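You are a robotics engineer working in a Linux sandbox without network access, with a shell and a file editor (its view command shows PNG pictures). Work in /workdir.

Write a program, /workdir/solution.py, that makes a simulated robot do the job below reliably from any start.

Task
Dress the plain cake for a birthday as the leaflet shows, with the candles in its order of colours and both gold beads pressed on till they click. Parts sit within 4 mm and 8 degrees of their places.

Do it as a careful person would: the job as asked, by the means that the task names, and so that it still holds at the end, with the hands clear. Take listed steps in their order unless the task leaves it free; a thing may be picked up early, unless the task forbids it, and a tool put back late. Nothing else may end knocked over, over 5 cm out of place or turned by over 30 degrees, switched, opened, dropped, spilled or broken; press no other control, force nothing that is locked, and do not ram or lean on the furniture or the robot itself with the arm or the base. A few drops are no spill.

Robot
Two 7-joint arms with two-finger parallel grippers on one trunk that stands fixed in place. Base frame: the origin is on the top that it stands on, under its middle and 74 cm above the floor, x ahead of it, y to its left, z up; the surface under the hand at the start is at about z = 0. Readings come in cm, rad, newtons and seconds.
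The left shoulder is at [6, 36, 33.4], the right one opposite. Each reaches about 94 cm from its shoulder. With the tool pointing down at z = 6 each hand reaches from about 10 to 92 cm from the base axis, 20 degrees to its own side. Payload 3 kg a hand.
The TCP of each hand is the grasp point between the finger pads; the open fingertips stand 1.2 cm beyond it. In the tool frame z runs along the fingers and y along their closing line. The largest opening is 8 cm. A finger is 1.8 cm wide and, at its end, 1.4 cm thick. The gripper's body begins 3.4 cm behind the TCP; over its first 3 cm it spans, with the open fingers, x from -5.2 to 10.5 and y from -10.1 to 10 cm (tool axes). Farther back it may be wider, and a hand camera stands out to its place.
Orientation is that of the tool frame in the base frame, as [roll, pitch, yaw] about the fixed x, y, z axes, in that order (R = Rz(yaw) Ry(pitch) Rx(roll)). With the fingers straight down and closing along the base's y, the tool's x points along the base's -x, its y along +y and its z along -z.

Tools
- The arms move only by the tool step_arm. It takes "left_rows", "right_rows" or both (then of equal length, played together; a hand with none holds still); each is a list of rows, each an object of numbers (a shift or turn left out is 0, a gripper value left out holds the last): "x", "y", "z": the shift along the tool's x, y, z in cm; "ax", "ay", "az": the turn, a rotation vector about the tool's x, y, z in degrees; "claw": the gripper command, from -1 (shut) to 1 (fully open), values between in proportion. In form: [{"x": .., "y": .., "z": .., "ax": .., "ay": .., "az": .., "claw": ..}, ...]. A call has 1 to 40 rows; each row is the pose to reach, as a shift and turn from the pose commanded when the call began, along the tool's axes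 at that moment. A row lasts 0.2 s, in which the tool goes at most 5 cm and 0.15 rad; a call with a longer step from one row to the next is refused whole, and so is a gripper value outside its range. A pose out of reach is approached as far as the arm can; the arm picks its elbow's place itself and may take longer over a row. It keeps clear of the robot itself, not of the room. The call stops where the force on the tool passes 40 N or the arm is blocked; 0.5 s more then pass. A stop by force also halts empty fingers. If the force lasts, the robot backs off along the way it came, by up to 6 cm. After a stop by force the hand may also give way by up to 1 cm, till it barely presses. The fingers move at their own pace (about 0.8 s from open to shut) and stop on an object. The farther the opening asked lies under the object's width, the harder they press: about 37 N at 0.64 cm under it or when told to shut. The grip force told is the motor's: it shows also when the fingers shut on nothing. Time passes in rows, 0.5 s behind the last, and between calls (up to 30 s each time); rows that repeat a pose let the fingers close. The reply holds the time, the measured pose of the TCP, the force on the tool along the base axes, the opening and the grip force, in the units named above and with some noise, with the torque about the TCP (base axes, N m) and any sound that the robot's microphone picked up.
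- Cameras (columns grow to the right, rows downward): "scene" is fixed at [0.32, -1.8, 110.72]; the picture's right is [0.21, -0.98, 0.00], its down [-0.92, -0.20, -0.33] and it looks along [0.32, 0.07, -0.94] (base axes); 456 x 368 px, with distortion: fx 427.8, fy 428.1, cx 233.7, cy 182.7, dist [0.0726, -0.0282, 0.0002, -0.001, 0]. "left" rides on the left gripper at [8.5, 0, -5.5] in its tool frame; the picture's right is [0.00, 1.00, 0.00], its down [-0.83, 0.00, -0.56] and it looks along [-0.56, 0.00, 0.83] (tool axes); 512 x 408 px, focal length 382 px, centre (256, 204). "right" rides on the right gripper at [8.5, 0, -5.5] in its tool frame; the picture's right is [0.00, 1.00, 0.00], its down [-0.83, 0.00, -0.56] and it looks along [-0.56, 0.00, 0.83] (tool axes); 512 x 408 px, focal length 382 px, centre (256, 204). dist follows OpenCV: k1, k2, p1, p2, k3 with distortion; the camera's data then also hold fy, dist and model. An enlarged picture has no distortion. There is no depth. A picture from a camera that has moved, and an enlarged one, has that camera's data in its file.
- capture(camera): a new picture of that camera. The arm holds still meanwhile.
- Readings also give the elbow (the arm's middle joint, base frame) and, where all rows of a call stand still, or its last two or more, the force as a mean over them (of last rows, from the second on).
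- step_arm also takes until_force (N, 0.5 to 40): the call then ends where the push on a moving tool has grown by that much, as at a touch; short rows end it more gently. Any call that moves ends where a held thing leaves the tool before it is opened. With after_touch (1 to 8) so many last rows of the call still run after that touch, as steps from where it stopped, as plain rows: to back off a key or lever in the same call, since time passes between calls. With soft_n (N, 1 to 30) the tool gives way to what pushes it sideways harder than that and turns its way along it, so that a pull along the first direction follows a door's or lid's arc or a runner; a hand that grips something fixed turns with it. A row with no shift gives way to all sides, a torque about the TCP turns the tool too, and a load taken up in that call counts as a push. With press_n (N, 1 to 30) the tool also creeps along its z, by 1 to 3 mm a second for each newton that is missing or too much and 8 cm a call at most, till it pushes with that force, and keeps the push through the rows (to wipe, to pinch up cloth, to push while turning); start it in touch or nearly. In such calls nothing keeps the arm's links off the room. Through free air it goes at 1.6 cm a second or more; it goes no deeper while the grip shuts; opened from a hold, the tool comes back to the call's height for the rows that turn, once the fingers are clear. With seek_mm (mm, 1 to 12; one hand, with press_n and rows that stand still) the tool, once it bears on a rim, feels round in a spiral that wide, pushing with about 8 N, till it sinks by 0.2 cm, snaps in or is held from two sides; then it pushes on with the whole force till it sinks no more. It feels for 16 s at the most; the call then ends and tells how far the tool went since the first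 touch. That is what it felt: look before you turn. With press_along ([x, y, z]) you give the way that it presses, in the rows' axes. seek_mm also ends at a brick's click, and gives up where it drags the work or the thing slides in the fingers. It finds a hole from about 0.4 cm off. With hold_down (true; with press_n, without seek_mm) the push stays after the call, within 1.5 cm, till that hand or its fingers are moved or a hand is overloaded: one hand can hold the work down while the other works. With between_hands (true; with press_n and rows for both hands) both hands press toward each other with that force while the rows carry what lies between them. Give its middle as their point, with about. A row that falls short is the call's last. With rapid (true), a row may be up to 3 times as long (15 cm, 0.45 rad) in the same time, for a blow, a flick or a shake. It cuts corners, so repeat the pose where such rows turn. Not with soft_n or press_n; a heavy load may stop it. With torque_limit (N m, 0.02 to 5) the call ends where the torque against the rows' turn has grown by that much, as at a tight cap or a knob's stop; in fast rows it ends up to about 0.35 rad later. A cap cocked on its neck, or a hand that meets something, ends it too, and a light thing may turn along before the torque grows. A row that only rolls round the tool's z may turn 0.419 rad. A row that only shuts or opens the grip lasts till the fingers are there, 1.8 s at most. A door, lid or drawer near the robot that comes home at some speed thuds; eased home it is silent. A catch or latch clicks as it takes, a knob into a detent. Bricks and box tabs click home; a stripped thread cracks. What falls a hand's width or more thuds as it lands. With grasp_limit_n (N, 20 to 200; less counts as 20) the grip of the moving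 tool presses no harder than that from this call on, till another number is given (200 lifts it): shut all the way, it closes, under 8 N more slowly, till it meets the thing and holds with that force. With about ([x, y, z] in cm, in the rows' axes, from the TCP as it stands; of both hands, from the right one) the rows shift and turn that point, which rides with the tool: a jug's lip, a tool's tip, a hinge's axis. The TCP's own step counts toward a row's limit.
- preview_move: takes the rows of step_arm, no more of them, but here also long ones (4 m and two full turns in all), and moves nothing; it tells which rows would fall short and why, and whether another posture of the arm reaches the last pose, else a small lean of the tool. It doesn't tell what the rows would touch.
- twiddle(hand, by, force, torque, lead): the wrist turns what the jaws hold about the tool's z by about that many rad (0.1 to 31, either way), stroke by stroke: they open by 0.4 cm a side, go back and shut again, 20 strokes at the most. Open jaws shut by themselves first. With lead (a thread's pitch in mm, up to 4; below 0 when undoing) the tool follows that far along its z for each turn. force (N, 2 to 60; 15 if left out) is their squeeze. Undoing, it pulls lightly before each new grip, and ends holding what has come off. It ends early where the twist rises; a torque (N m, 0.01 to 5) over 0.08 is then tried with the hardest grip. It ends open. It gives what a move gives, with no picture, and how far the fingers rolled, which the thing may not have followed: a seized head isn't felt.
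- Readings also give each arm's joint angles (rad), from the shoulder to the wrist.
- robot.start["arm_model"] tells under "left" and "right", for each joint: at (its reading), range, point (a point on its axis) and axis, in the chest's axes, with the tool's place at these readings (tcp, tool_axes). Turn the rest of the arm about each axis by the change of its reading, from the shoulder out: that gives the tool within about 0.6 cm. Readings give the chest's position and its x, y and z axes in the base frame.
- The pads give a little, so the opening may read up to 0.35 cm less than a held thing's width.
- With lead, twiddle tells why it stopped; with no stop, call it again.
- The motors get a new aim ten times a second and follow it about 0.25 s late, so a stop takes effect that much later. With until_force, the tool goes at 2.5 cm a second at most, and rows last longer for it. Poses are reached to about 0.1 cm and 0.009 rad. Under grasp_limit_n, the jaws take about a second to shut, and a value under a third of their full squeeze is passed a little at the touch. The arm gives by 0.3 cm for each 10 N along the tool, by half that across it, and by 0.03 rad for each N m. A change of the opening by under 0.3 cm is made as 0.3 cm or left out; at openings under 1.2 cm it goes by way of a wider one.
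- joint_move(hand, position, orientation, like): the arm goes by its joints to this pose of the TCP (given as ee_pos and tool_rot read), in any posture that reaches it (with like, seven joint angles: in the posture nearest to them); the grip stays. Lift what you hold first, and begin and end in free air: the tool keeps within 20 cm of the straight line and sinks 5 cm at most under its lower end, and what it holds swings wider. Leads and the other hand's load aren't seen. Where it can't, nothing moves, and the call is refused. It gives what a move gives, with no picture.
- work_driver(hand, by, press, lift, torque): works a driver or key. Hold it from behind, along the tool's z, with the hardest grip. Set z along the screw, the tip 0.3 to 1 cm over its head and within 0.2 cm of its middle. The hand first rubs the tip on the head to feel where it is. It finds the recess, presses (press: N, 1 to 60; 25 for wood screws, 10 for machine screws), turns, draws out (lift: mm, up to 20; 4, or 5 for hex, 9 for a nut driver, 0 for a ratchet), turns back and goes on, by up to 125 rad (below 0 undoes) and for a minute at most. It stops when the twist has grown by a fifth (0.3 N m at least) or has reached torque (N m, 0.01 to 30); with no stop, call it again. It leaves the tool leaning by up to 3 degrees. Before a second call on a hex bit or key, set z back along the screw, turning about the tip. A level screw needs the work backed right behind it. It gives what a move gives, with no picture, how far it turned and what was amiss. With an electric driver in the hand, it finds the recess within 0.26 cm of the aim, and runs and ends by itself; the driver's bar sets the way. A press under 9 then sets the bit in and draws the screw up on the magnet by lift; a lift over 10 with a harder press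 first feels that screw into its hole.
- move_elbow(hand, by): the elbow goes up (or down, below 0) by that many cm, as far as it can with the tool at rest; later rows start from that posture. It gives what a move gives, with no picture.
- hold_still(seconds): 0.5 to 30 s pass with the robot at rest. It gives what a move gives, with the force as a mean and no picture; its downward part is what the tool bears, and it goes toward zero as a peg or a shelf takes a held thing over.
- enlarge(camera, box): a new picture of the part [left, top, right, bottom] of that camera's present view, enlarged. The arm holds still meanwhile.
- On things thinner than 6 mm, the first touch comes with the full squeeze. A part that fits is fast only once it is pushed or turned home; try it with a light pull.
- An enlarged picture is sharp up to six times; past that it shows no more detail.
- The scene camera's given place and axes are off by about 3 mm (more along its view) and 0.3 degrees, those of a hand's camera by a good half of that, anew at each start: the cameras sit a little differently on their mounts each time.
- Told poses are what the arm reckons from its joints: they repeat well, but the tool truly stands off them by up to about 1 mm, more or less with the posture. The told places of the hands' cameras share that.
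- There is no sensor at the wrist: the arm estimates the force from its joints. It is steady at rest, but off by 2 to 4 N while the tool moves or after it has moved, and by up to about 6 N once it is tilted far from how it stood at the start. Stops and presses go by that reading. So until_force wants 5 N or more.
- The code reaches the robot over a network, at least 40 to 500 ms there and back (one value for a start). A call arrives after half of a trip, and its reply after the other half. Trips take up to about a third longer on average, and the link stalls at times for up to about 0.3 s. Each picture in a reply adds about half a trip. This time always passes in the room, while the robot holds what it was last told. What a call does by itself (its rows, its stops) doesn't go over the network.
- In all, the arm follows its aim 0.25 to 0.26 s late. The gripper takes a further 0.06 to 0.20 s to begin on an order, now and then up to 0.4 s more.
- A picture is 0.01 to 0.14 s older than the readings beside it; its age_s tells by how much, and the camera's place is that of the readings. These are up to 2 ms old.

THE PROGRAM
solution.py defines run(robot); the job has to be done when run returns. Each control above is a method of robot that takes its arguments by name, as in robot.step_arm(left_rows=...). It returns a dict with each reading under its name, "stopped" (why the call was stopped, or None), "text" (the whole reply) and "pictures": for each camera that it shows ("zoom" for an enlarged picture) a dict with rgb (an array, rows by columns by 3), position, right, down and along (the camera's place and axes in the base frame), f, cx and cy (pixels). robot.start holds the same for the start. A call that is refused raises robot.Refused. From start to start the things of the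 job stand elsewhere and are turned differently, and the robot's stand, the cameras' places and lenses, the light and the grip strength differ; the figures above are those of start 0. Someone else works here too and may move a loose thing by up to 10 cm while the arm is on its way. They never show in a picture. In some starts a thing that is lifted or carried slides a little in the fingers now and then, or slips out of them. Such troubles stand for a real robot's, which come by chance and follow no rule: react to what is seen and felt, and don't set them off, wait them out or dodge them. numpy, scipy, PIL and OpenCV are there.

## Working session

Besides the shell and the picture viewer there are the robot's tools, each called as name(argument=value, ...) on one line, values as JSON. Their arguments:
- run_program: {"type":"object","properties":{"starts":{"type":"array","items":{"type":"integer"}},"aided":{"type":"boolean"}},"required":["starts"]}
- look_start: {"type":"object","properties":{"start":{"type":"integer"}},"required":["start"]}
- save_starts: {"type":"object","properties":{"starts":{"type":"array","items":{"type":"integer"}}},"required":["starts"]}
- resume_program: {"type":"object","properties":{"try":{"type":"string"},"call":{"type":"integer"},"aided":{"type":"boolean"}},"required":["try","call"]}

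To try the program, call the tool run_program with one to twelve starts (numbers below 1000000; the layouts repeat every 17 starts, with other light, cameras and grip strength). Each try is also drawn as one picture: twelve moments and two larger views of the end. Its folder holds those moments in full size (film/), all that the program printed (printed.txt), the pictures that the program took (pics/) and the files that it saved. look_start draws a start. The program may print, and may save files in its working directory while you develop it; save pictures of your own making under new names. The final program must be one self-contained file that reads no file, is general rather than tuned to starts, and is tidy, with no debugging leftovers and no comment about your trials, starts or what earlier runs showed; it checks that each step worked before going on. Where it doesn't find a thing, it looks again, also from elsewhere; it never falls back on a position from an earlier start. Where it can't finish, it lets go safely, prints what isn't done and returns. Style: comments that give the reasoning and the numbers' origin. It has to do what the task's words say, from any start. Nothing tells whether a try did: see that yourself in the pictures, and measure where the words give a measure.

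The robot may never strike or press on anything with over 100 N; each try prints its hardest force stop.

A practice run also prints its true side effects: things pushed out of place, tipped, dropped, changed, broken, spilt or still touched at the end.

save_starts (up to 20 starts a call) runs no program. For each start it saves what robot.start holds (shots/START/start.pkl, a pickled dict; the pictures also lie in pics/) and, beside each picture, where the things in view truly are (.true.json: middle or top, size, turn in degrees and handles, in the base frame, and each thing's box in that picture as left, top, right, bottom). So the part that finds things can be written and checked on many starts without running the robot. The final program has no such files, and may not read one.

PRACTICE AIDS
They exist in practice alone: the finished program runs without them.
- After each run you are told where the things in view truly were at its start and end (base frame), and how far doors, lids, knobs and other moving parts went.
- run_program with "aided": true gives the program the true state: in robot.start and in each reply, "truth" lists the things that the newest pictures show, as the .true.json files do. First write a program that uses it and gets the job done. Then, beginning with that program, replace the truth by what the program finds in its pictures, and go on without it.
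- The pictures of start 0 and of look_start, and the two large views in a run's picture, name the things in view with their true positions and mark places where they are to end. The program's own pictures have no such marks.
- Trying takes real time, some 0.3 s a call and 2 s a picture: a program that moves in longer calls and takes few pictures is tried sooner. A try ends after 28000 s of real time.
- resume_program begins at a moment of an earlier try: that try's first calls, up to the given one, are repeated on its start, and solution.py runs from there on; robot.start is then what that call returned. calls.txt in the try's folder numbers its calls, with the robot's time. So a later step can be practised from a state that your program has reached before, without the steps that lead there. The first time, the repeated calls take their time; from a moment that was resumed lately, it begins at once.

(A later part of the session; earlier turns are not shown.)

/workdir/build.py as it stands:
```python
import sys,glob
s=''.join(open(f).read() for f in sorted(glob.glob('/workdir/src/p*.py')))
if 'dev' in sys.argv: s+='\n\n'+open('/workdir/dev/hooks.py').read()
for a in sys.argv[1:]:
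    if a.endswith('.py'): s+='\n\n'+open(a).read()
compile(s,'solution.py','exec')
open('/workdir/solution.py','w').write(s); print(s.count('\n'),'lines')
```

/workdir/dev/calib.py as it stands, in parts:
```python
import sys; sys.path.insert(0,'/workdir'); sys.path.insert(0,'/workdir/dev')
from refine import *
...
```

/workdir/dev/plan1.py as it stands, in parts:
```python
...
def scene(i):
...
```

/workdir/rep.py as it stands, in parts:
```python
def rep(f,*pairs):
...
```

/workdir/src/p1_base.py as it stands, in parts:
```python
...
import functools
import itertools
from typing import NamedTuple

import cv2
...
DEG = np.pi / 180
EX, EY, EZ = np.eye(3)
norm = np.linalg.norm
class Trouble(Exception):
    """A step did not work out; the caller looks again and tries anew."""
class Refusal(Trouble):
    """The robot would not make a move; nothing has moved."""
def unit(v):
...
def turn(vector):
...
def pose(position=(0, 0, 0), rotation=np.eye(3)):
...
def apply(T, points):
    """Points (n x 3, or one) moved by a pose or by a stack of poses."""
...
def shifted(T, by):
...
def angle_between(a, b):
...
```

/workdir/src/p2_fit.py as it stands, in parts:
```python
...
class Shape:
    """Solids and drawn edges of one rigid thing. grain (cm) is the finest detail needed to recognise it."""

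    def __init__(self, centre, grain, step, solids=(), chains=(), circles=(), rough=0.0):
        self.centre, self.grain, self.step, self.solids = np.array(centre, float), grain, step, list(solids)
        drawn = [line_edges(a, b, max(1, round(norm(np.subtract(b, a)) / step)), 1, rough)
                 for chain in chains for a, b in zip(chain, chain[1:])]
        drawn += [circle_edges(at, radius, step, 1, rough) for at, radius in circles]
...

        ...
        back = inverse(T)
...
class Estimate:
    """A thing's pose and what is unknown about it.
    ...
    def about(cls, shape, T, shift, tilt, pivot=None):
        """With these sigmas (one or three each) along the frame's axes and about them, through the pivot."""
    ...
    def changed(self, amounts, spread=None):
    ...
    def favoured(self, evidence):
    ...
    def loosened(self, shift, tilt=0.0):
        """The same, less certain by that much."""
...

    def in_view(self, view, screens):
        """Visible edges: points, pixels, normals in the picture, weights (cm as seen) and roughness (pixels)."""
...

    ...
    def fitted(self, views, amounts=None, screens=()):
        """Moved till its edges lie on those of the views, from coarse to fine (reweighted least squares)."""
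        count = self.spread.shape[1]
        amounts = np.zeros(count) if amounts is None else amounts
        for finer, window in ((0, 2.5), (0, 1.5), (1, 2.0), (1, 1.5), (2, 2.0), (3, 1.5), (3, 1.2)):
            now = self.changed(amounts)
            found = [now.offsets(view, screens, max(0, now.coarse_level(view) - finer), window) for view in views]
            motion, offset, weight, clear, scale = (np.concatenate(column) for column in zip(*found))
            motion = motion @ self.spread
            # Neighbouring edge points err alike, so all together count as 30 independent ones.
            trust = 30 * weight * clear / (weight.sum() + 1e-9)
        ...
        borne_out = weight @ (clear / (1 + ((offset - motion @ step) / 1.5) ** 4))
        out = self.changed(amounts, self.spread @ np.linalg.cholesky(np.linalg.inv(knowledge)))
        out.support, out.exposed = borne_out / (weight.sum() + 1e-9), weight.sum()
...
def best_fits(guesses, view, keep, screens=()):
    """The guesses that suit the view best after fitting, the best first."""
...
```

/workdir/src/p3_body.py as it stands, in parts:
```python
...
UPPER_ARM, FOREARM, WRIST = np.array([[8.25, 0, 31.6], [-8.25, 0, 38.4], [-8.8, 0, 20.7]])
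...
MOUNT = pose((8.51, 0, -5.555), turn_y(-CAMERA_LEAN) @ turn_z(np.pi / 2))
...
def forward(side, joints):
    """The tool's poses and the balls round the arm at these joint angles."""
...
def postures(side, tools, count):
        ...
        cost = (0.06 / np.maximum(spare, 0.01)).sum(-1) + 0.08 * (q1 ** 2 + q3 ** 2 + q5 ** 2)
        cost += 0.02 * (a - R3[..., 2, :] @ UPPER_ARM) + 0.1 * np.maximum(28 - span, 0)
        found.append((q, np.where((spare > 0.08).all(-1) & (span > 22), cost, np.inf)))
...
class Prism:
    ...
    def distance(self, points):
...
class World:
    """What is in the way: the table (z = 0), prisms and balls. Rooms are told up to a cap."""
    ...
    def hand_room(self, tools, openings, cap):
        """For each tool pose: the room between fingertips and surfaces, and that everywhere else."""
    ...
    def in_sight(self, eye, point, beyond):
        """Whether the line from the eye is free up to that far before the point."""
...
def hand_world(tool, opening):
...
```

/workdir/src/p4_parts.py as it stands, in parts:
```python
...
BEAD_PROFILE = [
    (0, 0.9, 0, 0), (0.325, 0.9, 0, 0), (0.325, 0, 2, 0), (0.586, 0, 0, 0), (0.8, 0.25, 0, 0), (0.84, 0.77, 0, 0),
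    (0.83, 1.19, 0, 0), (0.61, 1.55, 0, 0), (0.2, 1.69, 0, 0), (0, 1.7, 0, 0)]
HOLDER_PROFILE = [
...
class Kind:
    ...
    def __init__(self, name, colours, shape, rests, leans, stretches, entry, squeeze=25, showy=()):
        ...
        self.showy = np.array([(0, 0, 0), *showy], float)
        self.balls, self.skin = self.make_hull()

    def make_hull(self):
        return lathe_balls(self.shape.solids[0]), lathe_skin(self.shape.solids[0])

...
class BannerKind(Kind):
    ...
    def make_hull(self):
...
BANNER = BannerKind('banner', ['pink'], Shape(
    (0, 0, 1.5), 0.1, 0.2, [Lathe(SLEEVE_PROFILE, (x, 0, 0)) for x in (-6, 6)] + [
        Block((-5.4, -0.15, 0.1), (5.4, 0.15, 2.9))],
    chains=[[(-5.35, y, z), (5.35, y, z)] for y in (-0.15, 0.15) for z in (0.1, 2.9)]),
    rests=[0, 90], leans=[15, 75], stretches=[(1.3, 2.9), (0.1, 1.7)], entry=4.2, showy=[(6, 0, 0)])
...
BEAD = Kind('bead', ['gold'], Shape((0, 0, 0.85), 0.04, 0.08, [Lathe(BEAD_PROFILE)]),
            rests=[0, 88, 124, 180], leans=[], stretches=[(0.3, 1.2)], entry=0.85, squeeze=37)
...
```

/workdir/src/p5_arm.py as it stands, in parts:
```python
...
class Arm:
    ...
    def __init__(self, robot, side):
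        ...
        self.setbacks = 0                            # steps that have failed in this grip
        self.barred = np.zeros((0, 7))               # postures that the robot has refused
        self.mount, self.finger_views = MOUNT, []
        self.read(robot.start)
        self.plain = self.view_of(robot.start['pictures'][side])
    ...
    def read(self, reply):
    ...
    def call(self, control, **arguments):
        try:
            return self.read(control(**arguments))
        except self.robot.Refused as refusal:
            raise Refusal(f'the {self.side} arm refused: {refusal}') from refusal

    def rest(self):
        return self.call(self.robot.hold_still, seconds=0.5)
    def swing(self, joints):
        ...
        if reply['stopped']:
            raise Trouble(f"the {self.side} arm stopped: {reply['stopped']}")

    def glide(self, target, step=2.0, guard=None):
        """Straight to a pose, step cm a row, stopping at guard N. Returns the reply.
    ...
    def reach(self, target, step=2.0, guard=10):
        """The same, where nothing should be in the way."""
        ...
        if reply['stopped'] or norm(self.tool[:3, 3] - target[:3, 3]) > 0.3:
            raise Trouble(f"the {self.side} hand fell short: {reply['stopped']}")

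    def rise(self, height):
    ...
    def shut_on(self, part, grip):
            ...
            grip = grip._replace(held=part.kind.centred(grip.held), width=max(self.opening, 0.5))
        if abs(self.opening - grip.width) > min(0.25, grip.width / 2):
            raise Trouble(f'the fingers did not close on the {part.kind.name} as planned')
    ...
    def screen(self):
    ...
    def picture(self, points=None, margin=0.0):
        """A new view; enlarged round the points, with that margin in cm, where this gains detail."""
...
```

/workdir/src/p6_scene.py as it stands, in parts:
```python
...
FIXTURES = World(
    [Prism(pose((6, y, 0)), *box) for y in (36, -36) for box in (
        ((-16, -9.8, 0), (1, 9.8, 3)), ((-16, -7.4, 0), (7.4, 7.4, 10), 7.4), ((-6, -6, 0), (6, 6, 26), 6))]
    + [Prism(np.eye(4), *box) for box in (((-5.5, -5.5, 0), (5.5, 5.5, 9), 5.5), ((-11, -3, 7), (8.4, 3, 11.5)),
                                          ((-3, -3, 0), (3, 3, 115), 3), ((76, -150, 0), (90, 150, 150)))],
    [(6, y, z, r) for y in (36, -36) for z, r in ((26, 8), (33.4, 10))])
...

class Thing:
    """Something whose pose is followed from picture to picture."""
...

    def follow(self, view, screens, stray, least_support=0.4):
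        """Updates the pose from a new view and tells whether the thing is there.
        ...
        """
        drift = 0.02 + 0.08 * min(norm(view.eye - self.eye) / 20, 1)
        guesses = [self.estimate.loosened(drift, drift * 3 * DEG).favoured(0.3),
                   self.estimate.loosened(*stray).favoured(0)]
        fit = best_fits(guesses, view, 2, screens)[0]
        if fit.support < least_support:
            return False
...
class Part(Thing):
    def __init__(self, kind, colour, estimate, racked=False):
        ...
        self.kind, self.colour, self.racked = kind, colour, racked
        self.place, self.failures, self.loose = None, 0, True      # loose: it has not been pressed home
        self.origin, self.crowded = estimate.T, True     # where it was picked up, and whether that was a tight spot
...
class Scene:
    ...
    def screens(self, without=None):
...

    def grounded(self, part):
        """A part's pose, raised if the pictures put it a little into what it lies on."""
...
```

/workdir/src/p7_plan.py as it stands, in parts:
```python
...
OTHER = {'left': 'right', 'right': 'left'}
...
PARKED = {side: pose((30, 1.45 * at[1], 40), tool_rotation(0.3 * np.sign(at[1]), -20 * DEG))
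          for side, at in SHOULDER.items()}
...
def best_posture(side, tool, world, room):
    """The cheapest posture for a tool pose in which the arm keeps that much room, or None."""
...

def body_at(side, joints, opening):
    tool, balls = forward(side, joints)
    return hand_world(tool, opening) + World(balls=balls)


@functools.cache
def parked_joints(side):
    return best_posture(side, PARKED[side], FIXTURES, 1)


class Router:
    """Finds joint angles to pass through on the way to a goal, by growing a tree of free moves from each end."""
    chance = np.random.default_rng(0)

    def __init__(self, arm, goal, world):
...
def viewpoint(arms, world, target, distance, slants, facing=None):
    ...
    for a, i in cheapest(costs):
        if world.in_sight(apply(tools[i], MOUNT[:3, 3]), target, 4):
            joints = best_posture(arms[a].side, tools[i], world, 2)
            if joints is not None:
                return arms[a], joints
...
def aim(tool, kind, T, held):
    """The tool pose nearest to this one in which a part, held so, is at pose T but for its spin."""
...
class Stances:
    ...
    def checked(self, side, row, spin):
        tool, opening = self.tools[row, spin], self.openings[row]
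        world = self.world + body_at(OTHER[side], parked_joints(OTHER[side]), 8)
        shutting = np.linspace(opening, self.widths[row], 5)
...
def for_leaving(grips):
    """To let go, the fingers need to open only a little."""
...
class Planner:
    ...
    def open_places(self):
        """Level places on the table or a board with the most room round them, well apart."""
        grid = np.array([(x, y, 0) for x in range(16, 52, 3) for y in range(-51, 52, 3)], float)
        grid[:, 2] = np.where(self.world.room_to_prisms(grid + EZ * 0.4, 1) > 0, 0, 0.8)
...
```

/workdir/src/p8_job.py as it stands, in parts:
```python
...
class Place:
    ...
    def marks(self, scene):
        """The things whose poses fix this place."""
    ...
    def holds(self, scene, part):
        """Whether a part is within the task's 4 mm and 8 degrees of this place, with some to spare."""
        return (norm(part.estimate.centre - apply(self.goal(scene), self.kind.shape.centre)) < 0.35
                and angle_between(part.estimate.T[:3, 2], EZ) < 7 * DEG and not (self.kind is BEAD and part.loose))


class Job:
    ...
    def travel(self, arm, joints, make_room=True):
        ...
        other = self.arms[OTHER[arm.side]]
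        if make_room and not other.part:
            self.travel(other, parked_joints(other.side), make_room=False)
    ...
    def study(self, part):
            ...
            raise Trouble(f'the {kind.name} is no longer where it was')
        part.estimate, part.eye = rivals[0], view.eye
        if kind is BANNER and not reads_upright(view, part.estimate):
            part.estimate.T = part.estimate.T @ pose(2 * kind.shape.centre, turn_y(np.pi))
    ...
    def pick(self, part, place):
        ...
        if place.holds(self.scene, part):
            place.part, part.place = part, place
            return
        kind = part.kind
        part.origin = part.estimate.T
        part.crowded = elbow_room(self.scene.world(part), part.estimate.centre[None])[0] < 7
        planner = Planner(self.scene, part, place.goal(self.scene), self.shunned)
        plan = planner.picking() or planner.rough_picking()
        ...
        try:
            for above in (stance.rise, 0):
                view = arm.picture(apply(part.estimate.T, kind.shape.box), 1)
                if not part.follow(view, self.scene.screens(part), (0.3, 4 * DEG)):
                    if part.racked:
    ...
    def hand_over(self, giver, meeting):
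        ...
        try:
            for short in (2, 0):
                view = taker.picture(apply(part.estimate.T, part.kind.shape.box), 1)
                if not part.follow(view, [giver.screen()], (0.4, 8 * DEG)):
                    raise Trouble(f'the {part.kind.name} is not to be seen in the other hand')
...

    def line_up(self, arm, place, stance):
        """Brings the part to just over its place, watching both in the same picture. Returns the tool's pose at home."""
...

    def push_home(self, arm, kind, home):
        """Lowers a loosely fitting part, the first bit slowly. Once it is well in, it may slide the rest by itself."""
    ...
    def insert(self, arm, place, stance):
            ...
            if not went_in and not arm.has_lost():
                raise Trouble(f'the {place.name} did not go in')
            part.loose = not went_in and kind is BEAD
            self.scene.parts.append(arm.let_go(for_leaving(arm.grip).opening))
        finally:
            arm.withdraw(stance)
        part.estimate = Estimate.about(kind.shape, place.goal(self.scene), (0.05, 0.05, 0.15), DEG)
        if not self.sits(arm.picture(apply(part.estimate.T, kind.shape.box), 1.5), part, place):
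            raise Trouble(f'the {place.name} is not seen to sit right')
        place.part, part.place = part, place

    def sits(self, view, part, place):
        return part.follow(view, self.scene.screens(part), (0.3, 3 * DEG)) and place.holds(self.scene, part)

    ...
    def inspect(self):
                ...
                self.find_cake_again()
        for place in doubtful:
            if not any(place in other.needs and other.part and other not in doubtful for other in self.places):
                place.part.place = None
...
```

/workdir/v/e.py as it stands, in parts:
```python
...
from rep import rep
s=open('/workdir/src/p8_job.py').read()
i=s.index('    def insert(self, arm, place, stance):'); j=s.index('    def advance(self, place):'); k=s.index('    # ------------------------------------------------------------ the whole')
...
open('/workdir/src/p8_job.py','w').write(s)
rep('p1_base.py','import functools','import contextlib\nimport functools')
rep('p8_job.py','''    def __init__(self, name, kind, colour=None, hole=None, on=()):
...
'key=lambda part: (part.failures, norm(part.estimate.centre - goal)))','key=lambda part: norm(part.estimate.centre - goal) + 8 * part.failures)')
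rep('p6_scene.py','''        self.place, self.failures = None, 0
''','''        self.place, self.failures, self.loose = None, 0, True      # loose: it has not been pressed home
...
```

```bash
cd /workdir; cat rep.py; cat > v/e1.py <<'EOF'
import sys; sys.path.insert(0,'/workdir')
from rep import rep
rep('p2_fit.py',
'''    """Solids and drawn edges of one rigid thing. grain (cm) is the finest detail needed to recognise it."""

    def __init__(self, centre, grain, step, solids=(), chains=(), circles=(), rough=0.0):
        self.centre, self.grain, self.step, self.solids = np.array(centre, float), grain, step, list(solids)
''','''    """Solids and drawn edges of one rigid thing. grain (cm) is the finest detail needed to recognise it."""

    def __init__(self, centre, grain, step, solids=(), chains=(), circles=(), rough=0.0):
        self.centre, self.grain, self.step, self.solids = np.array(centre, float), grain, step, list(solids)
        self.size_doubt = 0.0       # the share by which it may look larger or smaller than the model
''',
'''    def in_view(self, view, screens):''','''    def with_point_at(self, point, height, sigma):
        """Updated by the knowledge that this point of it lies at that height."""
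        row = np.append(EZ, np.cross(point - self.centre, EZ)) @ self.spread / sigma
        cover = np.linalg.inv(np.outer(row, row) + np.eye(len(row)))
        return self.changed(cover @ row * (height - point[2]) / sigma, self.spread @ np.linalg.cholesky(cover))

    def in_view(self, view, screens):''',
'''        count = self.spread.shape[1]
        amounts = np.zeros(count) if amounts is None else amounts
        for finer, window in ((0, 2.5), (0, 1.5), (1, 2.0), (1, 1.5), (2, 2.0), (3, 1.5), (3, 1.2)):
            now = self.changed(amounts)
''','''        # An error in size looks like one in distance. So a shift along the line of sight is fitted too, and dropped.
        seeming = np.append(self.shape.size_doubt * (self.centre - views[0].eye), np.zeros(3))
        free, count = Estimate(self.shape, self.T, np.column_stack([self.spread, seeming])), self.spread.shape[1] + 1
        amounts = np.zeros(count) if amounts is None else np.append(amounts, 0)
        for finer, window in ((0, 2.5), (0, 1.5), (1, 2.0), (1, 1.5), (2, 2.0), (3, 1.5), (3, 1.2)):
            now = free.changed(amounts)
''',
'''            motion = motion @ self.spread
            # Neigh''','''            motion = motion @ free.spread
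            # Neigh''',
'''        out = self.changed(amounts, self.spread @ np.linalg.cholesky(np.linalg.inv(knowledge)))''',
'''        out = self.changed(amounts[:-1], self.spread @ np.linalg.cholesky(np.linalg.inv(knowledge)[:-1, :-1]))''')
rep('p3_body.py',
'''        cost += 0.02 * (a - R3[..., 2, :] @ UPPER_ARM) + 0.1 * np.maximum(28 - span, 0)''',
'''        cost += 0.02 * (a - R3[..., 2, :] @ UPPER_ARM) + 0.05 * np.maximum(32 - span, 0) * (1 + q5 ** 2)''')
rep('p4_parts.py',
'''    (0, 0.9, 0, 0), (0.325, 0.9, 0, 0), (0.325, 0, 2, 0), (0.586, 0, 0, 0), (0.8, 0.25, 0, 0), (0.84, 0.77, 0, 0),
    (0.83, 1.19, 0, 0), (0.61, 1.55, 0, 0), (0.2, 1.69, 0, 0), (0, 1.7, 0, 0)]''',
'''    (0, 0.9, 0, 0), (0.33, 0.9, 0, 0), (0.33, 0, 2, 0), (0.6, 0, 0, 0), (0.815, 0.25, 0, 0), (0.855, 0.77, 0, 0),
    (0.845, 1.19, 0, 0), (0.62, 1.56, 0, 0), (0.2, 1.7, 0, 0), (0, 1.71, 0, 0)]''',
'''        self.balls, self.skin = self.make_hull()
''','''        self.balls, self.skin = self.make_hull()
        # Gleams and blur move the outline of so small a thing by a tenth of a millimetre or so.
        shape.size_doubt = 0.02
''')
rep('p5_arm.py',
'''        self.barred = np.zeros((0, 7))               # postures that the robot has refused
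''','''        self.barred = np.zeros((0, 7))               # postures that the robot has refused
        self.clicks = 0                              # how many have been heard during its calls
''',
'''        try:
            return self.read(control(**arguments))
        except self.robot.Refused as refusal:
            raise Refusal(f'the {self.side} arm refused: {refusal}') from refusal
''','''        try:
            reply = control(**arguments)
        except self.robot.Refused as refusal:
            raise Refusal(f'the {self.side} arm refused: {refusal}') from refusal
        self.clicks += bool(re.search(r'heard.*(snap|click)', reply['text']))
        return self.read(reply)
''',
'''            raise Trouble(f"the {self.side} arm stopped: {reply['stopped']}")''',
'''            raise Trouble(f'the {self.side} arm was stopped on its way')''',
'''            raise Trouble(f"the {self.side} hand fell short: {reply['stopped']}")''',
'''            raise Trouble(f'the {self.side} hand fell short')''',
'''        if abs(self.opening - grip.width) > min(0.25, grip.width / 2):''',
'''        # The pads give, so the opening may read up to 0.35 cm less than the part's width.
        if not -min(0.35, grip.width / 2) < self.opening - grip.width < 0.25:''')
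rep('p1_base.py','import itertools\n','import itertools\nimport re\n')
rep('p6_scene.py',
'''    def follow(self, view, screens, stray, least_support=0.4):''','''    def follow(self, view, screens, stray=None):''',
'''        drift = 0.02 + 0.08 * min(norm(view.eye - self.eye) / 20, 1)
        guesses = [self.estimate.loosened(drift, drift * 3 * DEG).favoured(0.3),
                   self.estimate.loosened(*stray).favoured(0)]
        fit = best_fits(guesses, view, 2, screens)[0]
        if fit.support < least_support:''','''        drift = 0.01 + 0.06 * min(norm(view.eye - self.eye) / 20, 1)
        guesses = [self.estimate.loosened(drift, drift * 3 * DEG).favoured(0.5)]
        guesses += [self.estimate.loosened(*stray).favoured(0)] if stray else []
        fit = best_fits(guesses, view, 2, screens)[0]
        if fit.support < 0.4:''',
'''class Thing:''','''# How far a thing that is nudged over a surface may shift and turn.
NUDGED = (0.3, 0.3, 0.03), np.array([1.5, 1.5, 4]) * DEG


class Thing:''',
'''    def grounded(self, part):''','''    def settled(self, estimate, kind):
        """A loose part's estimate, told that its lowest point lies on what is under it. That fixes its distance."""
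        skin = apply(estimate.T, kind.skin)
        floor = np.zeros(len(skin))
        for prism in self.world().prisms:
            # Only tops that are level and surely under the point count: their edges are known to 3 mm.
            over = skin * (1, 1, 0) + EZ * prism.high[2] + 0.3 * np.array([EX, -EX, EY, -EY])[:, None]
            under = (prism.distance(over.reshape(-1, 3)) < 0.01).reshape(4, -1).all(0)
            floor = np.where(under & (prism.high[2] < skin[:, 2] + 0.5), np.maximum(floor, prism.high[2]), floor)
        lowest = np.argmin(skin[:, 2] - floor)
        if abs(skin[lowest, 2] - floor[lowest]) > 0.45:
            return estimate
        return estimate.with_point_at(skin[lowest], floor[lowest], 0.04)

    def grounded(self, part):''')
rep('p7_plan.py',
'''        if world.in_sight(apply(tools[i], MOUNT[:3, 3]), target, 4):
            joints = best_posture(arms[a].side, tools[i], world, 2)
''','''        both = world + parked_body(OTHER[arms[a].side])
        if both.in_sight(apply(tools[i], MOUNT[:3, 3]), target, 4) and both.hand_room(tools[i][None], 8, 4).min() > 3:
            joints = best_posture(arms[a].side, tools[i], both, 2)
''',
'''def body_at(side, joints, opening):
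    tool, balls = forward(side, joints)
    return hand_world(tool, opening) + World(balls=balls)


@functools.cache
def parked_joints(side):
    return best_posture(side, PARKED[side], FIXTURES, 1)
''','''def body_at(side, joints, opening):
    tool, balls = forward(side, joints)
    return hand_world(tool, opening) + World(balls=balls)


@functools.cache
def parked_joints(side):
    return best_posture(side, PARKED[side], FIXTURES, 1)


@functools.cache
def parked_body(side):
    return body_at(side, parked_joints(side), 8)
''',
'''self.world + body_at(OTHER[side], parked_joints(OTHER[side]), 8)''','''self.world + parked_body(OTHER[side])''',
'''        grid = np.array([(x, y, 0) for x in range(16, 52, 3) for y in range(-51, 52, 3)], float)''',
'''        # They keep off the table's ends, and off the shoulders, where the arms are cramped.
        grid = np.array([(x, y, 0) for x in range(19, 52, 3) for y in range(-45, 46, 3)], float)
        grid = grid[np.hypot(grid[:, 0] - 6, np.abs(grid[:, 1]) - 36) > 21]''')
rep('p8_job.py',
'''        """Whether a part is within the task's 4 mm and 8 degrees of this place, with some to spare."""
        return (norm(part.estimate.centre - apply(self.goal(scene), self.kind.shape.centre)) < 0.35
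                and angle_between(part.estimate.T[:3, 2], EZ) < 7 * DEG and not (self.kind is BEAD and part.loose))
''','''        """Whether a part sits here. In its hole it slides home by itself; out of it, it leans or is over 1 cm high."""
        near = norm(part.estimate.centre - apply(self.goal(scene), self.kind.shape.centre)) < 0.6
        return near and (part.clicked if self.kind is BEAD else angle_between(part.estimate.T[:3, 2], EZ) < 8 * DEG)

    def expected(self, scene, depth_doubt):
        """Where a part that sits here must be, give or take the fit's play and the arm's error."""
        goal = self.goal(scene)
        return Estimate.about(self.kind.shape, goal, (0.08, 0.08, depth_doubt), np.array([0.5, 0.5, 0.3]) * DEG,
                              pivot=goal[:3, 3] + EZ * self.kind.entry)
''',
'''        if make_room and not other.part:''','''        if make_room:''',
'''        part.estimate, part.eye = rivals[0], view.eye
''','''        part.estimate, part.eye = self.scene.settled(rivals[0], kind), view.eye
''',
'''            place.part, part.place = part, place
            return
        kind = part.kind
''','''            place.part, part.place = part, place
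            return
        if part.clicked:
            raise Trouble('it is fast on a pole that is out of place')
        kind = part.kind
''',
'''            for above in (stance.rise, 0):
                view = arm.picture(apply(part.estimate.T, kind.shape.box), 1)
                if not part.follow(view, self.scene.screens(part), (0.3, 4 * DEG)):''',
'''            for above, stray in ((stance.rise, NUDGED), (0, None)):
                view = arm.picture(apply(part.estimate.T, kind.shape.box), 1)
                if not part.follow(view, self.scene.screens(part), stray):''')
rep('p6_scene.py',
'''        self.place, self.failures, self.loose = None, 0, True      # loose: it has not been pressed home''',
'''        self.place, self.failures, self.clicked = None, 0, False''')
s=open('/workdir/src/p8_job.py').read()
a=s.index('    def line_up('); b=s.index('    def push_home(')
s=s[:a]+'''    def look_ahead(self, arm, place, marks, stray=None):
        """Measures the held part, and the things that fix its place, in one picture. Tells whether they are there."""
        shape = place.kind.shape
        points = np.vstack([place.mouths(self.scene), apply(arm.tool @ arm.held.T, shape.box)])
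        view = arm.picture(points, 1.5) if place.on else arm.picture()
        if not self.see_load(arm, view, self.scene.screens()):
            raise Trouble(f'the {place.kind.name} is not to be seen in the hand')
        return all([mark.follow(view, self.scene.screens(mark) + [(shape, arm.tool @ arm.held.T)], stray)
                    for mark in marks])

    def sight_place(self, arm, place):
        """Finds a place exactly, from high enough for the held part not to hide it."""
        for under in place.on:
            under.part.estimate = under.expected(self.scene, 0.03)
        start, asides = arm.tool, [0]
        if place.kind is BANNER:
            # The camera looks along the banner, which hides the poles unless the hand steps aside.
            world = self.scene.world()
            asides = [y for y in (3.5, -3.5) if world.hand_room((start @ pose(EY * y))[None], 1, 2).min() > 1] or [0]
        for y, stray in zip(asides, (NUDGED, None)):
            if y:
                arm.reach(start @ pose(EY * y))
            if not self.look_ahead(arm, place, place.marks(self.scene), stray) and stray:
                self.cake_in_doubt = True
                raise Trouble('its place is not where it was')

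    def line_up(self, arm, place, stance):
        """Brings the part to 4 mm over its place. Returns the tool's pose at home."""
        kind = place.kind
        self.sight_place(arm, place)
        # One camera tells least well how far off the part is, so a second and third try allow for that either way.
        ahead = unit((arm.tool @ MOUNT)[:3, 2] * (1, 1, 0)) * (0, 0.15, -0.15)[arm.setbacks - 1]
        for count, gap in enumerate((2.0, 0.4, 0.4, 0.4)):
            if count > 1:
                self.look_ahead(arm, place, [] if place.on else place.marks(self.scene))
            home = shifted(aim(stance.tool, kind, place.goal(self.scene), arm.held.T), ahead)
            self.keep_to_plan(arm, home, stance, for_leaving(arm.grip).opening)
            over = shifted(home, EZ * (kind.entry + gap))
            miss = (over - arm.tool) @ arm.held.T[:, 3]
            if count > 1 and norm(miss[:2]) < 0.05 and abs(miss[2]) < 0.2:
                break
            arm.reach(over, 1.0)
        return home

    def press_bead(self, arm, home):
        """Pushes the bead down its pole a millimetre at a time till it clicks, which takes 25 N at the most."""
        idle, start, clicks, pushed = arm.force[2], arm.tool, arm.clicks, 0
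        while arm.clicks == clicks and arm.force[2] - idle < 32 and pushed < 3.0:
            step = 0.12 if arm.force[2] - idle > 4 or arm.tool[2, 3] < home[2, 3] + 0.6 else 0.25
            arm.glide(shifted(arm.tool, -EZ * step))
            pushed += step
            # A push that builds up while the bead is still high means that it sits on the pole's end.
            if arm.force[2] - idle > 8 and arm.tool[2, 3] > home[2, 3] + BEAD.entry - 0.3:
                break
        # Pressed all the way down, it is home even if the click was not heard.
        bottomed = arm.force[2] - idle >= 32 and abs(arm.tool[2, 3] - home[2, 3]) < 0.25
        # The arm is a spring: it is eased back before the fingers open.
        arm.rise(max(pushed - (start[2, 3] - arm.tool[2, 3]), 0))
        return bottomed or arm.clicks > clicks

'''+s[b:]
open('/workdir/src/p8_job.py','w').write(s)
rep('p8_job.py',
'''            part.loose = not went_in and kind is BEAD
''','''            part.clicked = went_in and kind is BEAD
''',
'''        part.estimate = Estimate.about(kind.shape, place.goal(self.scene), (0.05, 0.05, 0.15), DEG)
        if not self.sits(arm.picture(apply(part.estimate.T, kind.shape.box), 1.5), part, place):
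            raise Trouble(f'the {place.name} is not seen to sit right')
''','''        view = arm.picture(apply(place.goal(self.scene), kind.shape.box), 1.5)
        if not self.sits(view, part, place) and not part.clicked:
            raise Trouble('it is not seen to sit right')
''',
'''        return part.follow(view, self.scene.screens(part), (0.3, 3 * DEG)) and place.holds(self.scene, part)''',
'''        part.estimate = place.expected(self.scene, 0.2)
        return part.follow(view, self.scene.screens(part), (0.4, 3 * DEG)) and place.holds(self.scene, part)''',
'''                raise Trouble(f'the {place.name} did not go in')''','''                raise Trouble('it did not go in')''',
'''        for place in doubtful:
            if not any(place in other.needs and other.part and other not in doubtful for other in self.places):''',
'''        # What carries a part that is seen to sit right must sit right itself.
        for place in doubtful[::-1]:
            if not any(place in other.needs and other.part for other in self.places):''')
EOF
python3 v/e1.py && python3 build.py dev; python3 dev/calib.py bead; grep -n "heard" runs/027_start0/log.txt | head -3
```

```text
def rep(f,*pairs):
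    s=open('/workdir/src/'+f).read() if not f.startswith('dev/') else open('/workdir/'+f).read()
    for a,b in zip(pairs[::2],pairs[1::2]):
        assert s.count(a)==1,(f,s.count(a),a[:70])
        s=s.replace(a,b)
    open(('/workdir/src/' if not f.startswith('dev/') else '/workdir/')+f,'w').write(s)
2367 lines
bead 13 mean 0.07 sd 0.23
131: 225   320   27   HEARD heard: snap
```

```bash
cd /workdir; cat > v/e2.py <<'EOF'
import sys; sys.path.insert(0,'/workdir')
from rep import rep
rep('p8_job.py',
'''            for short in (2, 0):
''','''            for short, stray in ((2, (0.4, 8 * DEG)), (0, None)):
''','''[giver.screen()], (0.4, 8 * DEG)):''','''[giver.screen()], stray):''')
EOF
python3 v/e2.py; python3 build.py dev; python3 dev/replay.py 027_start0; sed -n '30,80p' v/replay.txt | cut -c1-200
```

```text
2367 lines
diverged at 92: joint_move for step_arm
  69    84   12 examine -> gold [ 20.63 -20.25   0.  ] ['[ 20.48 -20.09   0.72] t5 s0.90 e3.4']
  70    84   13 examine -> gold [ 46.67 -39.42   0.  ] ['[ 46.75 -39.49   0.85] t179 s0.88 e4.2']
  70    84   13 fill ===== left pole
  70    84   13  pick pole
  70    84   15   picking -> right [ 43.5 -19.7  13.8] p0 y92 held [-0.  0. 13.] a0 rise [0.  0.  2.5]
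  74    96   15   follow pole True d [-0.15  0.12  0.01] [ 43.33 -19.58   8.28] t0 s0.78 e9.6 err [ 0.03  0.02 -0.12] t0
  76    98   15   follow pole True d [ 0.01 -0.   -0.01] [ 43.34 -19.59   8.28] t0 s0.73 e9.4 err [ 0.04  0.01 -0.12] t0
  78   102   15   shut_on -> 0.61 of 0.60
  81   106   15  insert right [39.9  0.4 18.2] p0 y91
  84   109   15   see_load -> True s0.70 d[-0.06 -0.   -0.1 ] a0.1 err [ 0.02  0.07 -0.15] t1
  84   109   15   follow cake True d [ 0.02  0.02 -0.03] [33.9   3.94  7.51] t0 s0.63 e12.1 
  92   121   15 END
```

run_program(starts=[0], aided=true)

```text
start 0: the program ran to its end; ended at 2814 s after 1633 calls; force stops 0; side effects: none; picture: runs/028_start0/film.png
truly, at the start (base frame, cm): iced plain cake middle [33.9, 4.0, 3.8], turned -179.0 degrees; candle holder middle [42.9, 35.9, 1.9], turned -160.0 degrees; red candle middle [38.5, 27.1, 4.4], turned -90.0 degrees; candle holder middle [45.7, 39.6, 2.7], turned -57.0 degrees; yellow candle middle [38.5, 40.3, 4.4], turned -90.0 degrees; candle holder middle [29.2, 48.9, 1.9], turned -16.0 degrees; green candle middle [38.5, 22.7, 4.4], turned -90.0 degrees; candle holder middle [32.0, 24.9, 1.9], turned 97.0 degrees; blue candle middle [38.5, 31.5, 4.4], turned -90.0 degrees; candle holder middle [46.3, 23.3, 2.7], turned -150.0 degrees; purple candle middle [38.5, 35.9, 4.4], turned -90.0 degrees; banner pole middle [43.3, -19.6, 8.4], turned -83.0 degrees; banner pole middle [44.6, -29.6, 8.4], turned -83.0 degrees; birthday banner middle [31.2, -35.1, 2.3], turned 15.0 degrees; pole bead middle [20.5, -20.1, 0.9], turned 62.0 degrees; pole bead middle [46.7, -39.4, 0.9], turned 80.0 degrees
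truly, at the end (base frame, cm): iced plain cake middle [34.0, 4.2, 3.8], turned -179.0 degrees; candle holder middle [28.0, 5.9, 7.3], turned 125.0 degrees; red candle middle [18.6, -18.1, 3.6], turned -4.0 degrees; candle holder middle [39.9, 6.0, 7.3], turned -159.0 degrees; yellow candle middle [11.0, -6.1, 0.5], turned -42.0 degrees; candle holder middle [30.2, 9.1, 7.3], turned -118.0 degrees; green candle middle [33.9, 10.5, 11.4], turned -115.0 degrees; candle holder middle [33.9, 10.5, 7.3], turned 25.0 degrees; blue candle middle [30.2, 9.1, 11.4], turned 163.0 degrees; candle holder middle [37.6, 9.3, 7.3], turned -84.0 degrees; purple candle middle [28.0, 5.9, 11.4], turned -55.0 degrees; banner pole middle [40.0, 0.7, 12.7], turned -80.0 degrees; banner pole middle [28.0, 0.5, 12.7], turned -83.0 degrees; birthday banner middle [34.0, 0.6, 17.5], turned -179.0 degrees; pole bead middle [40.0, 0.7, 20.2], turned -107.0 degrees; pole bead middle [28.0, 0.5, 20.2], turned -124.0 degrees
 way on with this grip
holder 4: there is no way on with this grip
holder 4: there is no way on with this grip
holder 1: the holder is no longer where it was
yellow candle: the left hand fell short
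yellow candle: the left hand fell short
yellow candle: it did not go in
yellow candle: it is not seen to sit right
yellow candle: it did not go in
yellow candle: the left hand fell short
yellow candle: the left hand fell short
yellow candle: the candle is no longer where it was
yellow candle: there is no way to take the candle
purple candle: it did not go in
purple candle: it did not go in
purple candle: it is not seen to sit right
purple candle: it did not go in
purple candle: it did not go in
yellow candle: there is no way to take the candle
yellow candle: there is no way to take the candle
yellow candle: there is no way to take the candle
yellow candle: there is no way to take the candle
yellow candle: there is no way to take the candle
yellow candle: there is no way to take the candle
yellow candle: there is no way to take the candle
yellow candle: there is no way to take the candle
yellow candle: there is no way to take the candle
yellow candle: there is no way to take the candle
yellow candle: there is no way to take the candle
yellow candle: there is no way to take the candle
yellow candle: there is no way to take the candle
yellow candle: there is no way to take the candle
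yellow candle: there is no way to take the candle
yellow candle: there is no way to take the candle
yellow candle: there is no way to take the candle
yellow candle: there is no way to take the candle
yellow candle: there is no way to take the candle
yellow candle: there is no way to take the candle
yellow candle: there is no way to take the candle
yellow candle: there is no way to take the candle
yellow candle: there is no way to take the candle
yellow candle: there is no way to take the candle
yellow candle: there is no way to take the candle
yellow candle: there is no way to take the candle
yellow candle: there is no way to take the candle
yellow candle: there is no way to take the candle
red candle: it did not go in
red candle: the left hand fell short
red candle: the left hand fell short
red candle: it did not go in
red candle: it is not seen to sit right
red candle: its place is not where it was
red candle: no place to look from
red candle: its place is not where it was
red candle: no place to look from
red candle: its place is not where it was
Not done: yellow candle, red candle
```

```bash
cd /workdir; R=runs/028_start0; wc -l $R/log.txt; grep -n "=====" $R/log.txt | cut -c1-80; sed -n '32,150p' $R/log.txt | grep -v go_look | cut -c1-170
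```

```text
863 runs/028_start0/log.txt
33:  71    88   15 fill ===== left pole
49:  97   132   17 fill ===== right pole
65: 123   171   19 fill ===== banner
88: 167   245   23 fill ===== bead on the left pole
106: 216   315   25 fill ===== bead on the right pole
146: 319   478   35 fill ===== holder 3
171: 374   581   44 fill ===== holder 2
191: 408   634   46 fill ===== holder 4
202: 440   693   57 fill ===== holder 1
233: 498   793   61 fill ===== holder 5
257: 546   872   64 fill ===== green candle
270: 572   912   66 fill ===== yellow candle
357: 747  1179   79 fill ===== red candle
371: 772  1225   81 fill ===== purple candle
463: 889  1412   88 fill ===== holder 4
491: 947  1506   92 fill ===== yellow candle
592:1170  1954  138 fill ===== blue candle
649:1217  2036  144 fill ===== yellow candle
748:1447  2507  187 fill ===== red candle
  71    88   15 examine -> gold [ 46.65 -39.51   0.  ] ['[ 46.77 -39.51   0.85] t179 s0.88 e4.2']
  71    88   15 fill ===== left pole
  71    88   15  pick pole
  71    88   16   picking -> right [ 43.5 -19.7  13.8] p0 y84 held [-0.  0. 13.] a0 rise [0.  0.  2.5]
  75   101   16   follow pole True d [-0.13  0.12  0.  ] [ 43.36 -19.6    8.28] t1 s0.77 e8.8 err [ 0.06 -0.   -0.12] t0
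  77   103   16   follow pole True d [-0.02  0.01  0.  ] [ 43.34 -19.59   8.29] t1 s0.82 e10.9 err [ 0.04  0.01 -0.11] t0
  79   108   16   shut_on -> 0.58 of 0.60
  82   112   16  insert right [39.9  0.4 18.2] p0 y91
  85   115   17   see_load -> True s0.71 d[-0.01 -0.   -0.01] a0.1 err [ 0.03  0.05 -0.13] t1
  85   115   17   follow cake True d [ 0.    0.   -0.03] [33.89  3.95  7.5 ] t0 s0.65 e12.8 
  88   119   17   see_load -> True s0.70 d[-0.02 -0.   -0.01] a0.1 err [-0.07  0.06 -0.07] t1
  88   119   17   follow cake True d [-0.01  0.01 -0.  ] [33.88  3.96  7.5 ] t0 s0.67 e13.0 
  90   120   17   see_load -> True s0.67 d[-0.02 -0.   -0.01] a0.1 err [-0.    0.07 -0.08] t1
  90   120   17   follow cake True d [ 0.01  0.01 -0.01] [33.89  3.96  7.49] t0 s0.66 e12.7 
  93   128   17   push_home -> (np.True_, array([-0.02,  0.  , -0.  ]), array([0.1, 1.4, 3. ]))
  97   132   17   follow pole True d [-0.01  0.02 -0.06] [39.92  0.45 12.63] t0 s0.84 e10.6 err [ 0.02  0.05 -0.07] t0
  97   132   17   sits -> ('left pole', np.True_, '[39.92  0.45 12.63] t0 s0.84 e10.6', array([-0.01,  0.02, -0.06]), 'err [ 0.02  0.05 -0.07] t0')
  97   132   17 fill ===== right pole
  97   132   17  pick pole
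  97   132   18   picking -> right [ 44.7 -29.7  13.8] p11 y162 held [ 2.31  0.   12.8 ] a10 rise [0.  0.  2.5]
 101   140   18   follow pole True d [-0.26  0.15  0.01] [ 44.44 -29.57   8.29] t1 s0.86 e11.4 err [-0.16  0.03 -0.11] t0
 103   142   18   follow pole True d [0.   0.02 0.  ] [ 44.44 -29.55   8.3 ] t1 s0.79 e11.5 err [-0.16  0.05 -0.1 ] t0
 105   147   18   shut_on -> 0.58 of 0.60
 108   151   19  insert right [27.9  0.3 18.2] p10 y161
 112   156   19   see_load -> True s0.73 d[-0.11 -0.01 -0.02] a0.1 err [-0.21  0.06 -0.15] t1
 112   156   19   follow cake True d [-0.02 -0.03 -0.01] [33.87  3.93  7.48] t0 s0.77 e10.8 
 115   159   19   see_load -> True s0.75 d[-0.12 -0.01 -0.  ] a0.1 err [-0.2   0.07 -0.17] t1
 115   159   19   follow cake True d [0.   0.03 0.01] [33.87  3.97  7.49] t0 s0.73 e7.8 
 117   161   19   see_load -> True s0.75 d[-0.13 -0.01  0.01] a0.1 err [-0.23  0.08 -0.11] t1
 117   161   19   follow cake True d [-0.01 -0.    0.  ] [33.86  3.96  7.49] t0 s0.75 e8.6 
 119   167   19   push_home -> (np.True_, array([0.02, 0.02, 0.04]), array([ 0.9, -0.1,  2.2]))
 123   171   19   follow pole True d [-0.12 -0.01 -0.16] [27.78  0.28 12.53] t1 s0.77 e9.3 err [-0.12 -0.02 -0.17] t0
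 123   171   19   sits -> ('right pole', np.True_, '[27.78  0.28 12.53] t1 s0.77 e9.3', array([-0.12, -0.01, -0.16]), 'err [-0.12 -0.02 -0.17] t0')
 123   171   19 fill ===== banner
 123   171   19  pick banner
 123   171   19   study banner [ 31.27 -35.26   2.18] t3 s0.82 e20.2
 132   188   22   study -> [ 31.24 -35.35   2.35] t2 s0.70 e40.1 err [ 0.04 -0.25  0.05] t0
 132   188   22   picking -> right [ 31.2 -35.4   3.5] p2 y-166 held [0.1 0.  2.6] a0 rise [0.  0.  3.5]
 139   201   22   follow banner True d [-0.11  0.28  0.01] [ 31.13 -35.07   2.36] t3 s0.57 e7.7 err [-0.07  0.03  0.06] t0
 141   203   22   follow banner True d [0.02 0.   0.04] [ 31.15 -35.07   2.4 ] t3 s0.76 e14.0 err [-0.05  0.03  0.1 ] t0
 143   207   22   shut_on -> 0.24 of 0.30
 146   211   22  insert right [33.9  0.4 18.5] p0 y1
 147   211   23   REFUSED joint_move it found no way there; nothing moved
 154   224   23   see_load -> True s0.81 d[ 0.15 -0.02 -0.05] a0.9 err [-0.02 -0.09  0.18] t0
 154   224   23   follow pole True d [ 0.08 -0.06  0.02] [39.98  0.37 12.71] t0 s0.59 e5.3 err [ 0.08 -0.13  0.01] t0
 154   224   23   follow pole True d [ 0.03 -0.1   0.  ] [27.93  0.19 12.7 ] t0 s0.68 e4.7 err [ 0.03 -0.11 -0.  ] t0
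 156   228   23   see_load -> True s0.77 d[ 0.17 -0.02 -0.06] a0.8 err [-0.06 -0.11  0.17] t0
 156   228   23   follow pole True d [-0.02  0.03  0.04] [39.96  0.4  12.75] t0 s0.66 e7.1 err [ 0.06 -0.1   0.05] t0
 156   228   23   follow pole True d [0.01 0.04 0.04] [27.94  0.23 12.74] t0 s0.75 e5.6 err [ 0.04 -0.07  0.04] t0
 159   232   23   see_load -> True s0.73 d[ 0.17 -0.03 -0.07] a0.9 err [-0.01 -0.07  0.2 ] t1
 161   234   23   see_load -> True s0.74 d[ 0.18 -0.03 -0.07] a0.9 err [-0.07 -0.09  0.25] t1
 163   241   23   push_home -> (np.True_, array([0.04, 0.05, 0.3 ]), array([ 0.7, -1.1,  2.9]))
 167   245   23   follow banner True d [-0.02  0.02  0.04] [33.93  0.33 17.58] t1 s0.81 e19.5 err [-0.07 -0.07  0.08] t0
 167   245   23   sits -> ('banner', np.True_, '[33.93  0.33 17.58] t1 s0.81 e19.5', array([-0.02,  0.02,  0.04]), 'err [-0.07 -0.07  0.08] t0')
 167   245   23 fill ===== bead on the left pole
 167   245   23  pick bead
 167   245   23   study bead [ 20.52 -20.11   0.72] t5 s0.91 e3.6
 178   263   24   study -> [ 20.58 -20.33   0.91] t4 s0.83 e6.2 err [ 0.08 -0.23  0.01] t0
 178   263   25   picking -> left [ 20.5 -20.3   1.6] p6 y128 held [-0.13  0.    1.54] a10 rise [0.  0.  3.5]
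 182   272   25   follow bead True d [-0.17  0.37  0.  ] [ 20.41 -19.96   0.91] t1 s0.78 e2.0 err [-0.09  0.14  0.01] t0
 184   275   25   follow bead True d [-0.01  0.01  0.08] [ 20.39 -19.96   0.99] t2 s0.79 e2.5 err [-0.11  0.14  0.09] t0
 186   278   25   shut_on -> 1.56 of 1.71
 189   282   25  insert left [40.1  0.3 20.9] p10 y-39
 193   289   25   see_load -> True s0.78 d[-0.    0.   -0.05] a2.2 err [ 0.15 -0.11  0.22] t2
 193   289   25   follow pole True d [ 0.14 -0.12  0.01] [40.04  0.31 12.71] t1 s0.60 e1.6 err [ 0.14 -0.19  0.01] t0
 196   292   25   see_load -> True s0.72 d[ 0.   -0.   -0.06] a1.5 err [ 0.14 -0.14  0.28] t5
 211   309   25   HEARD heard: snap
 212   310   25   press_bead -> (True, np.float64(0.14974873062780958))
 216   315   25   follow bead True d [-0.11  0.09 -0.04] [40.    0.36 20.17] t0 s0.70 e2.1 err [ 0.2  -0.24 -0.03] t0
 216   315   25   sits -> ('bead on the left pole', True, '[40.    0.36 20.17] t0 s0.70 e2.1', array([-0.11,  0.09, -0.04]), 'err [ 0.2  -0.24 -0.03] t0')
 216   315   25 fill ===== bead on the right pole
 216   315   25  pick bead
 216   315   25   study bead [ 46.77 -39.51   0.85] t179 s0.88 e4.2
 224   329   26   study -> [ 46.73 -39.52   0.86] t179 s0.81 e8.6 err [ 0.03 -0.12 -0.04] t180
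 224   329   29   picking -> right [ 46.7 -39.5   1.7] p1 y97 held [ 0.    0.   -0.05] a180 rise [0.  0.  3.5]
 228   336   29   follow bead True d [-0.01  0.    0.  ] [ 46.72 -39.51   0.86] t179 s0.77 e3.7 err [ 0.02 -0.11 -0.04] t180
 230   339   29   follow bead True d [ 0.   -0.    0.01] [ 46.72 -39.52   0.87] t179 s0.88 e4.6 err [ 0.02 -0.12 -0.03] t180
 232   343   29   shut_on -> 1.53 of 1.71
 235   346   30  lay_down right [ 37.  -45.    1.8] p0 y-30
 242   361   30  pick bead
 242   361   30   study bead [ 37.01 -44.99   0.96] t180 s0.00 e0.0
 248   372   31   study -> [ 37.01 -45.05   0.86] t179 s0.77 e8.4 err [ 0.01 -0.05 -0.04] t180
 248   372   32   picking -> right [ 37.1 -45.1   1.9] p39 y-29 held [-0.02  0.    0.23] a140 rise [0.  0.  3.5]
 252   381   32   follow bead True d [-0.   -0.01  0.01] [ 37.01 -45.05   0.87] t180 s0.67 e2.9 err [ 0.01 -0.05 -0.03] t180
 254   384   32   follow bead True d [-0.01 -0.01  0.01] [ 37.   -45.06   0.88] t180 s0.72 e3.4 err [-0.   -0.06 -0.02] t180
 256   388   32   shut_on -> 1.53 of 1.71
 259   391   32  lay_down right [ 19.7 -18.4   1.7] p16 y150
 261   394   32   REFUSED joint_move it found no way there; nothing moved
 269   408   32  pick bead
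 269   408   32   study bead [ 19.11 -18.02   1.  ] t124 s0.00 e0.0
 279   426   34   study -> [ 18.85 -17.94   0.94] t125 s0.65 e6.1 err [-0.15  0.06  0.04] t124
 279   426   34   picking -> left [ 18.6 -17.8   1.8] p25 y148 held [0.74 0.   0.77] a100 rise [0.  0.  3.5]
 283   431   34   follow bead True d [ 0.05 -0.    0.01] [ 18.9  -17.94   0.95] t124 s0.71 e3.1 err [-0.1   0.06  0.05] t124
 285   434   34   follow bead True d [-0.01  0.01  0.05] [ 18.89 -17.93   1.  ] t124 s0.83 e4.2 err [-0.11  0.07  0.1 ] t124
 287   437   34   shut_on -> 1.53 of 1.71
 290   441   34  insert left [27.2 -0.4 20. ] p100 y-139
 294   450   35   see_load -> True s0.90 d[0.06 0.   0.1 ] a2.1 err [-0.14 -0.19  0.17] t1
 294   450   35   follow pole True d [-0.13  0.01  0.04] [27.77  0.31 12.74] t0 s0.76 e0.7 err [-0.13 -0.09  0.04] t0
 297   455   35   see_load -> True s0.70 d[0.08 0.   0.1 ] a1.3 err [-0.19 -0.17  0.11] t1
 299   456   35   see_load -> True s0.68 d[0.09 0.   0.09] a1.1 err [-0.2  -0.19  0.1 ] t1
 314   473   35   HEARD heard: snap
 315   474   35   press_bead -> (True, np.float64(-0.07272085781250937))
 319   478   35   follow bead True d [ 0.03 -0.01 -0.02] [27.75  0.31 20.22] t0 s0.59 e1.6 err [-0.25 -0.19  0.02] t0
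 319   478   35   sits -> ('bead on the right pole', True, '[27.75  0.31 20.22] t0 s0.59 e1.6', array([ 0.03, -0.01, -0.02]), 'err [-0.25 -0.19  0.02] t0')
 319   478   35 fill ===== holder 3
 319   478   35  pick holder
 319   478   35   study holder [32.11 24.75  1.83] t100 s0.70 e4.4
 320   478   37    REFUSED joint_move it found no way there; nothing moved
```

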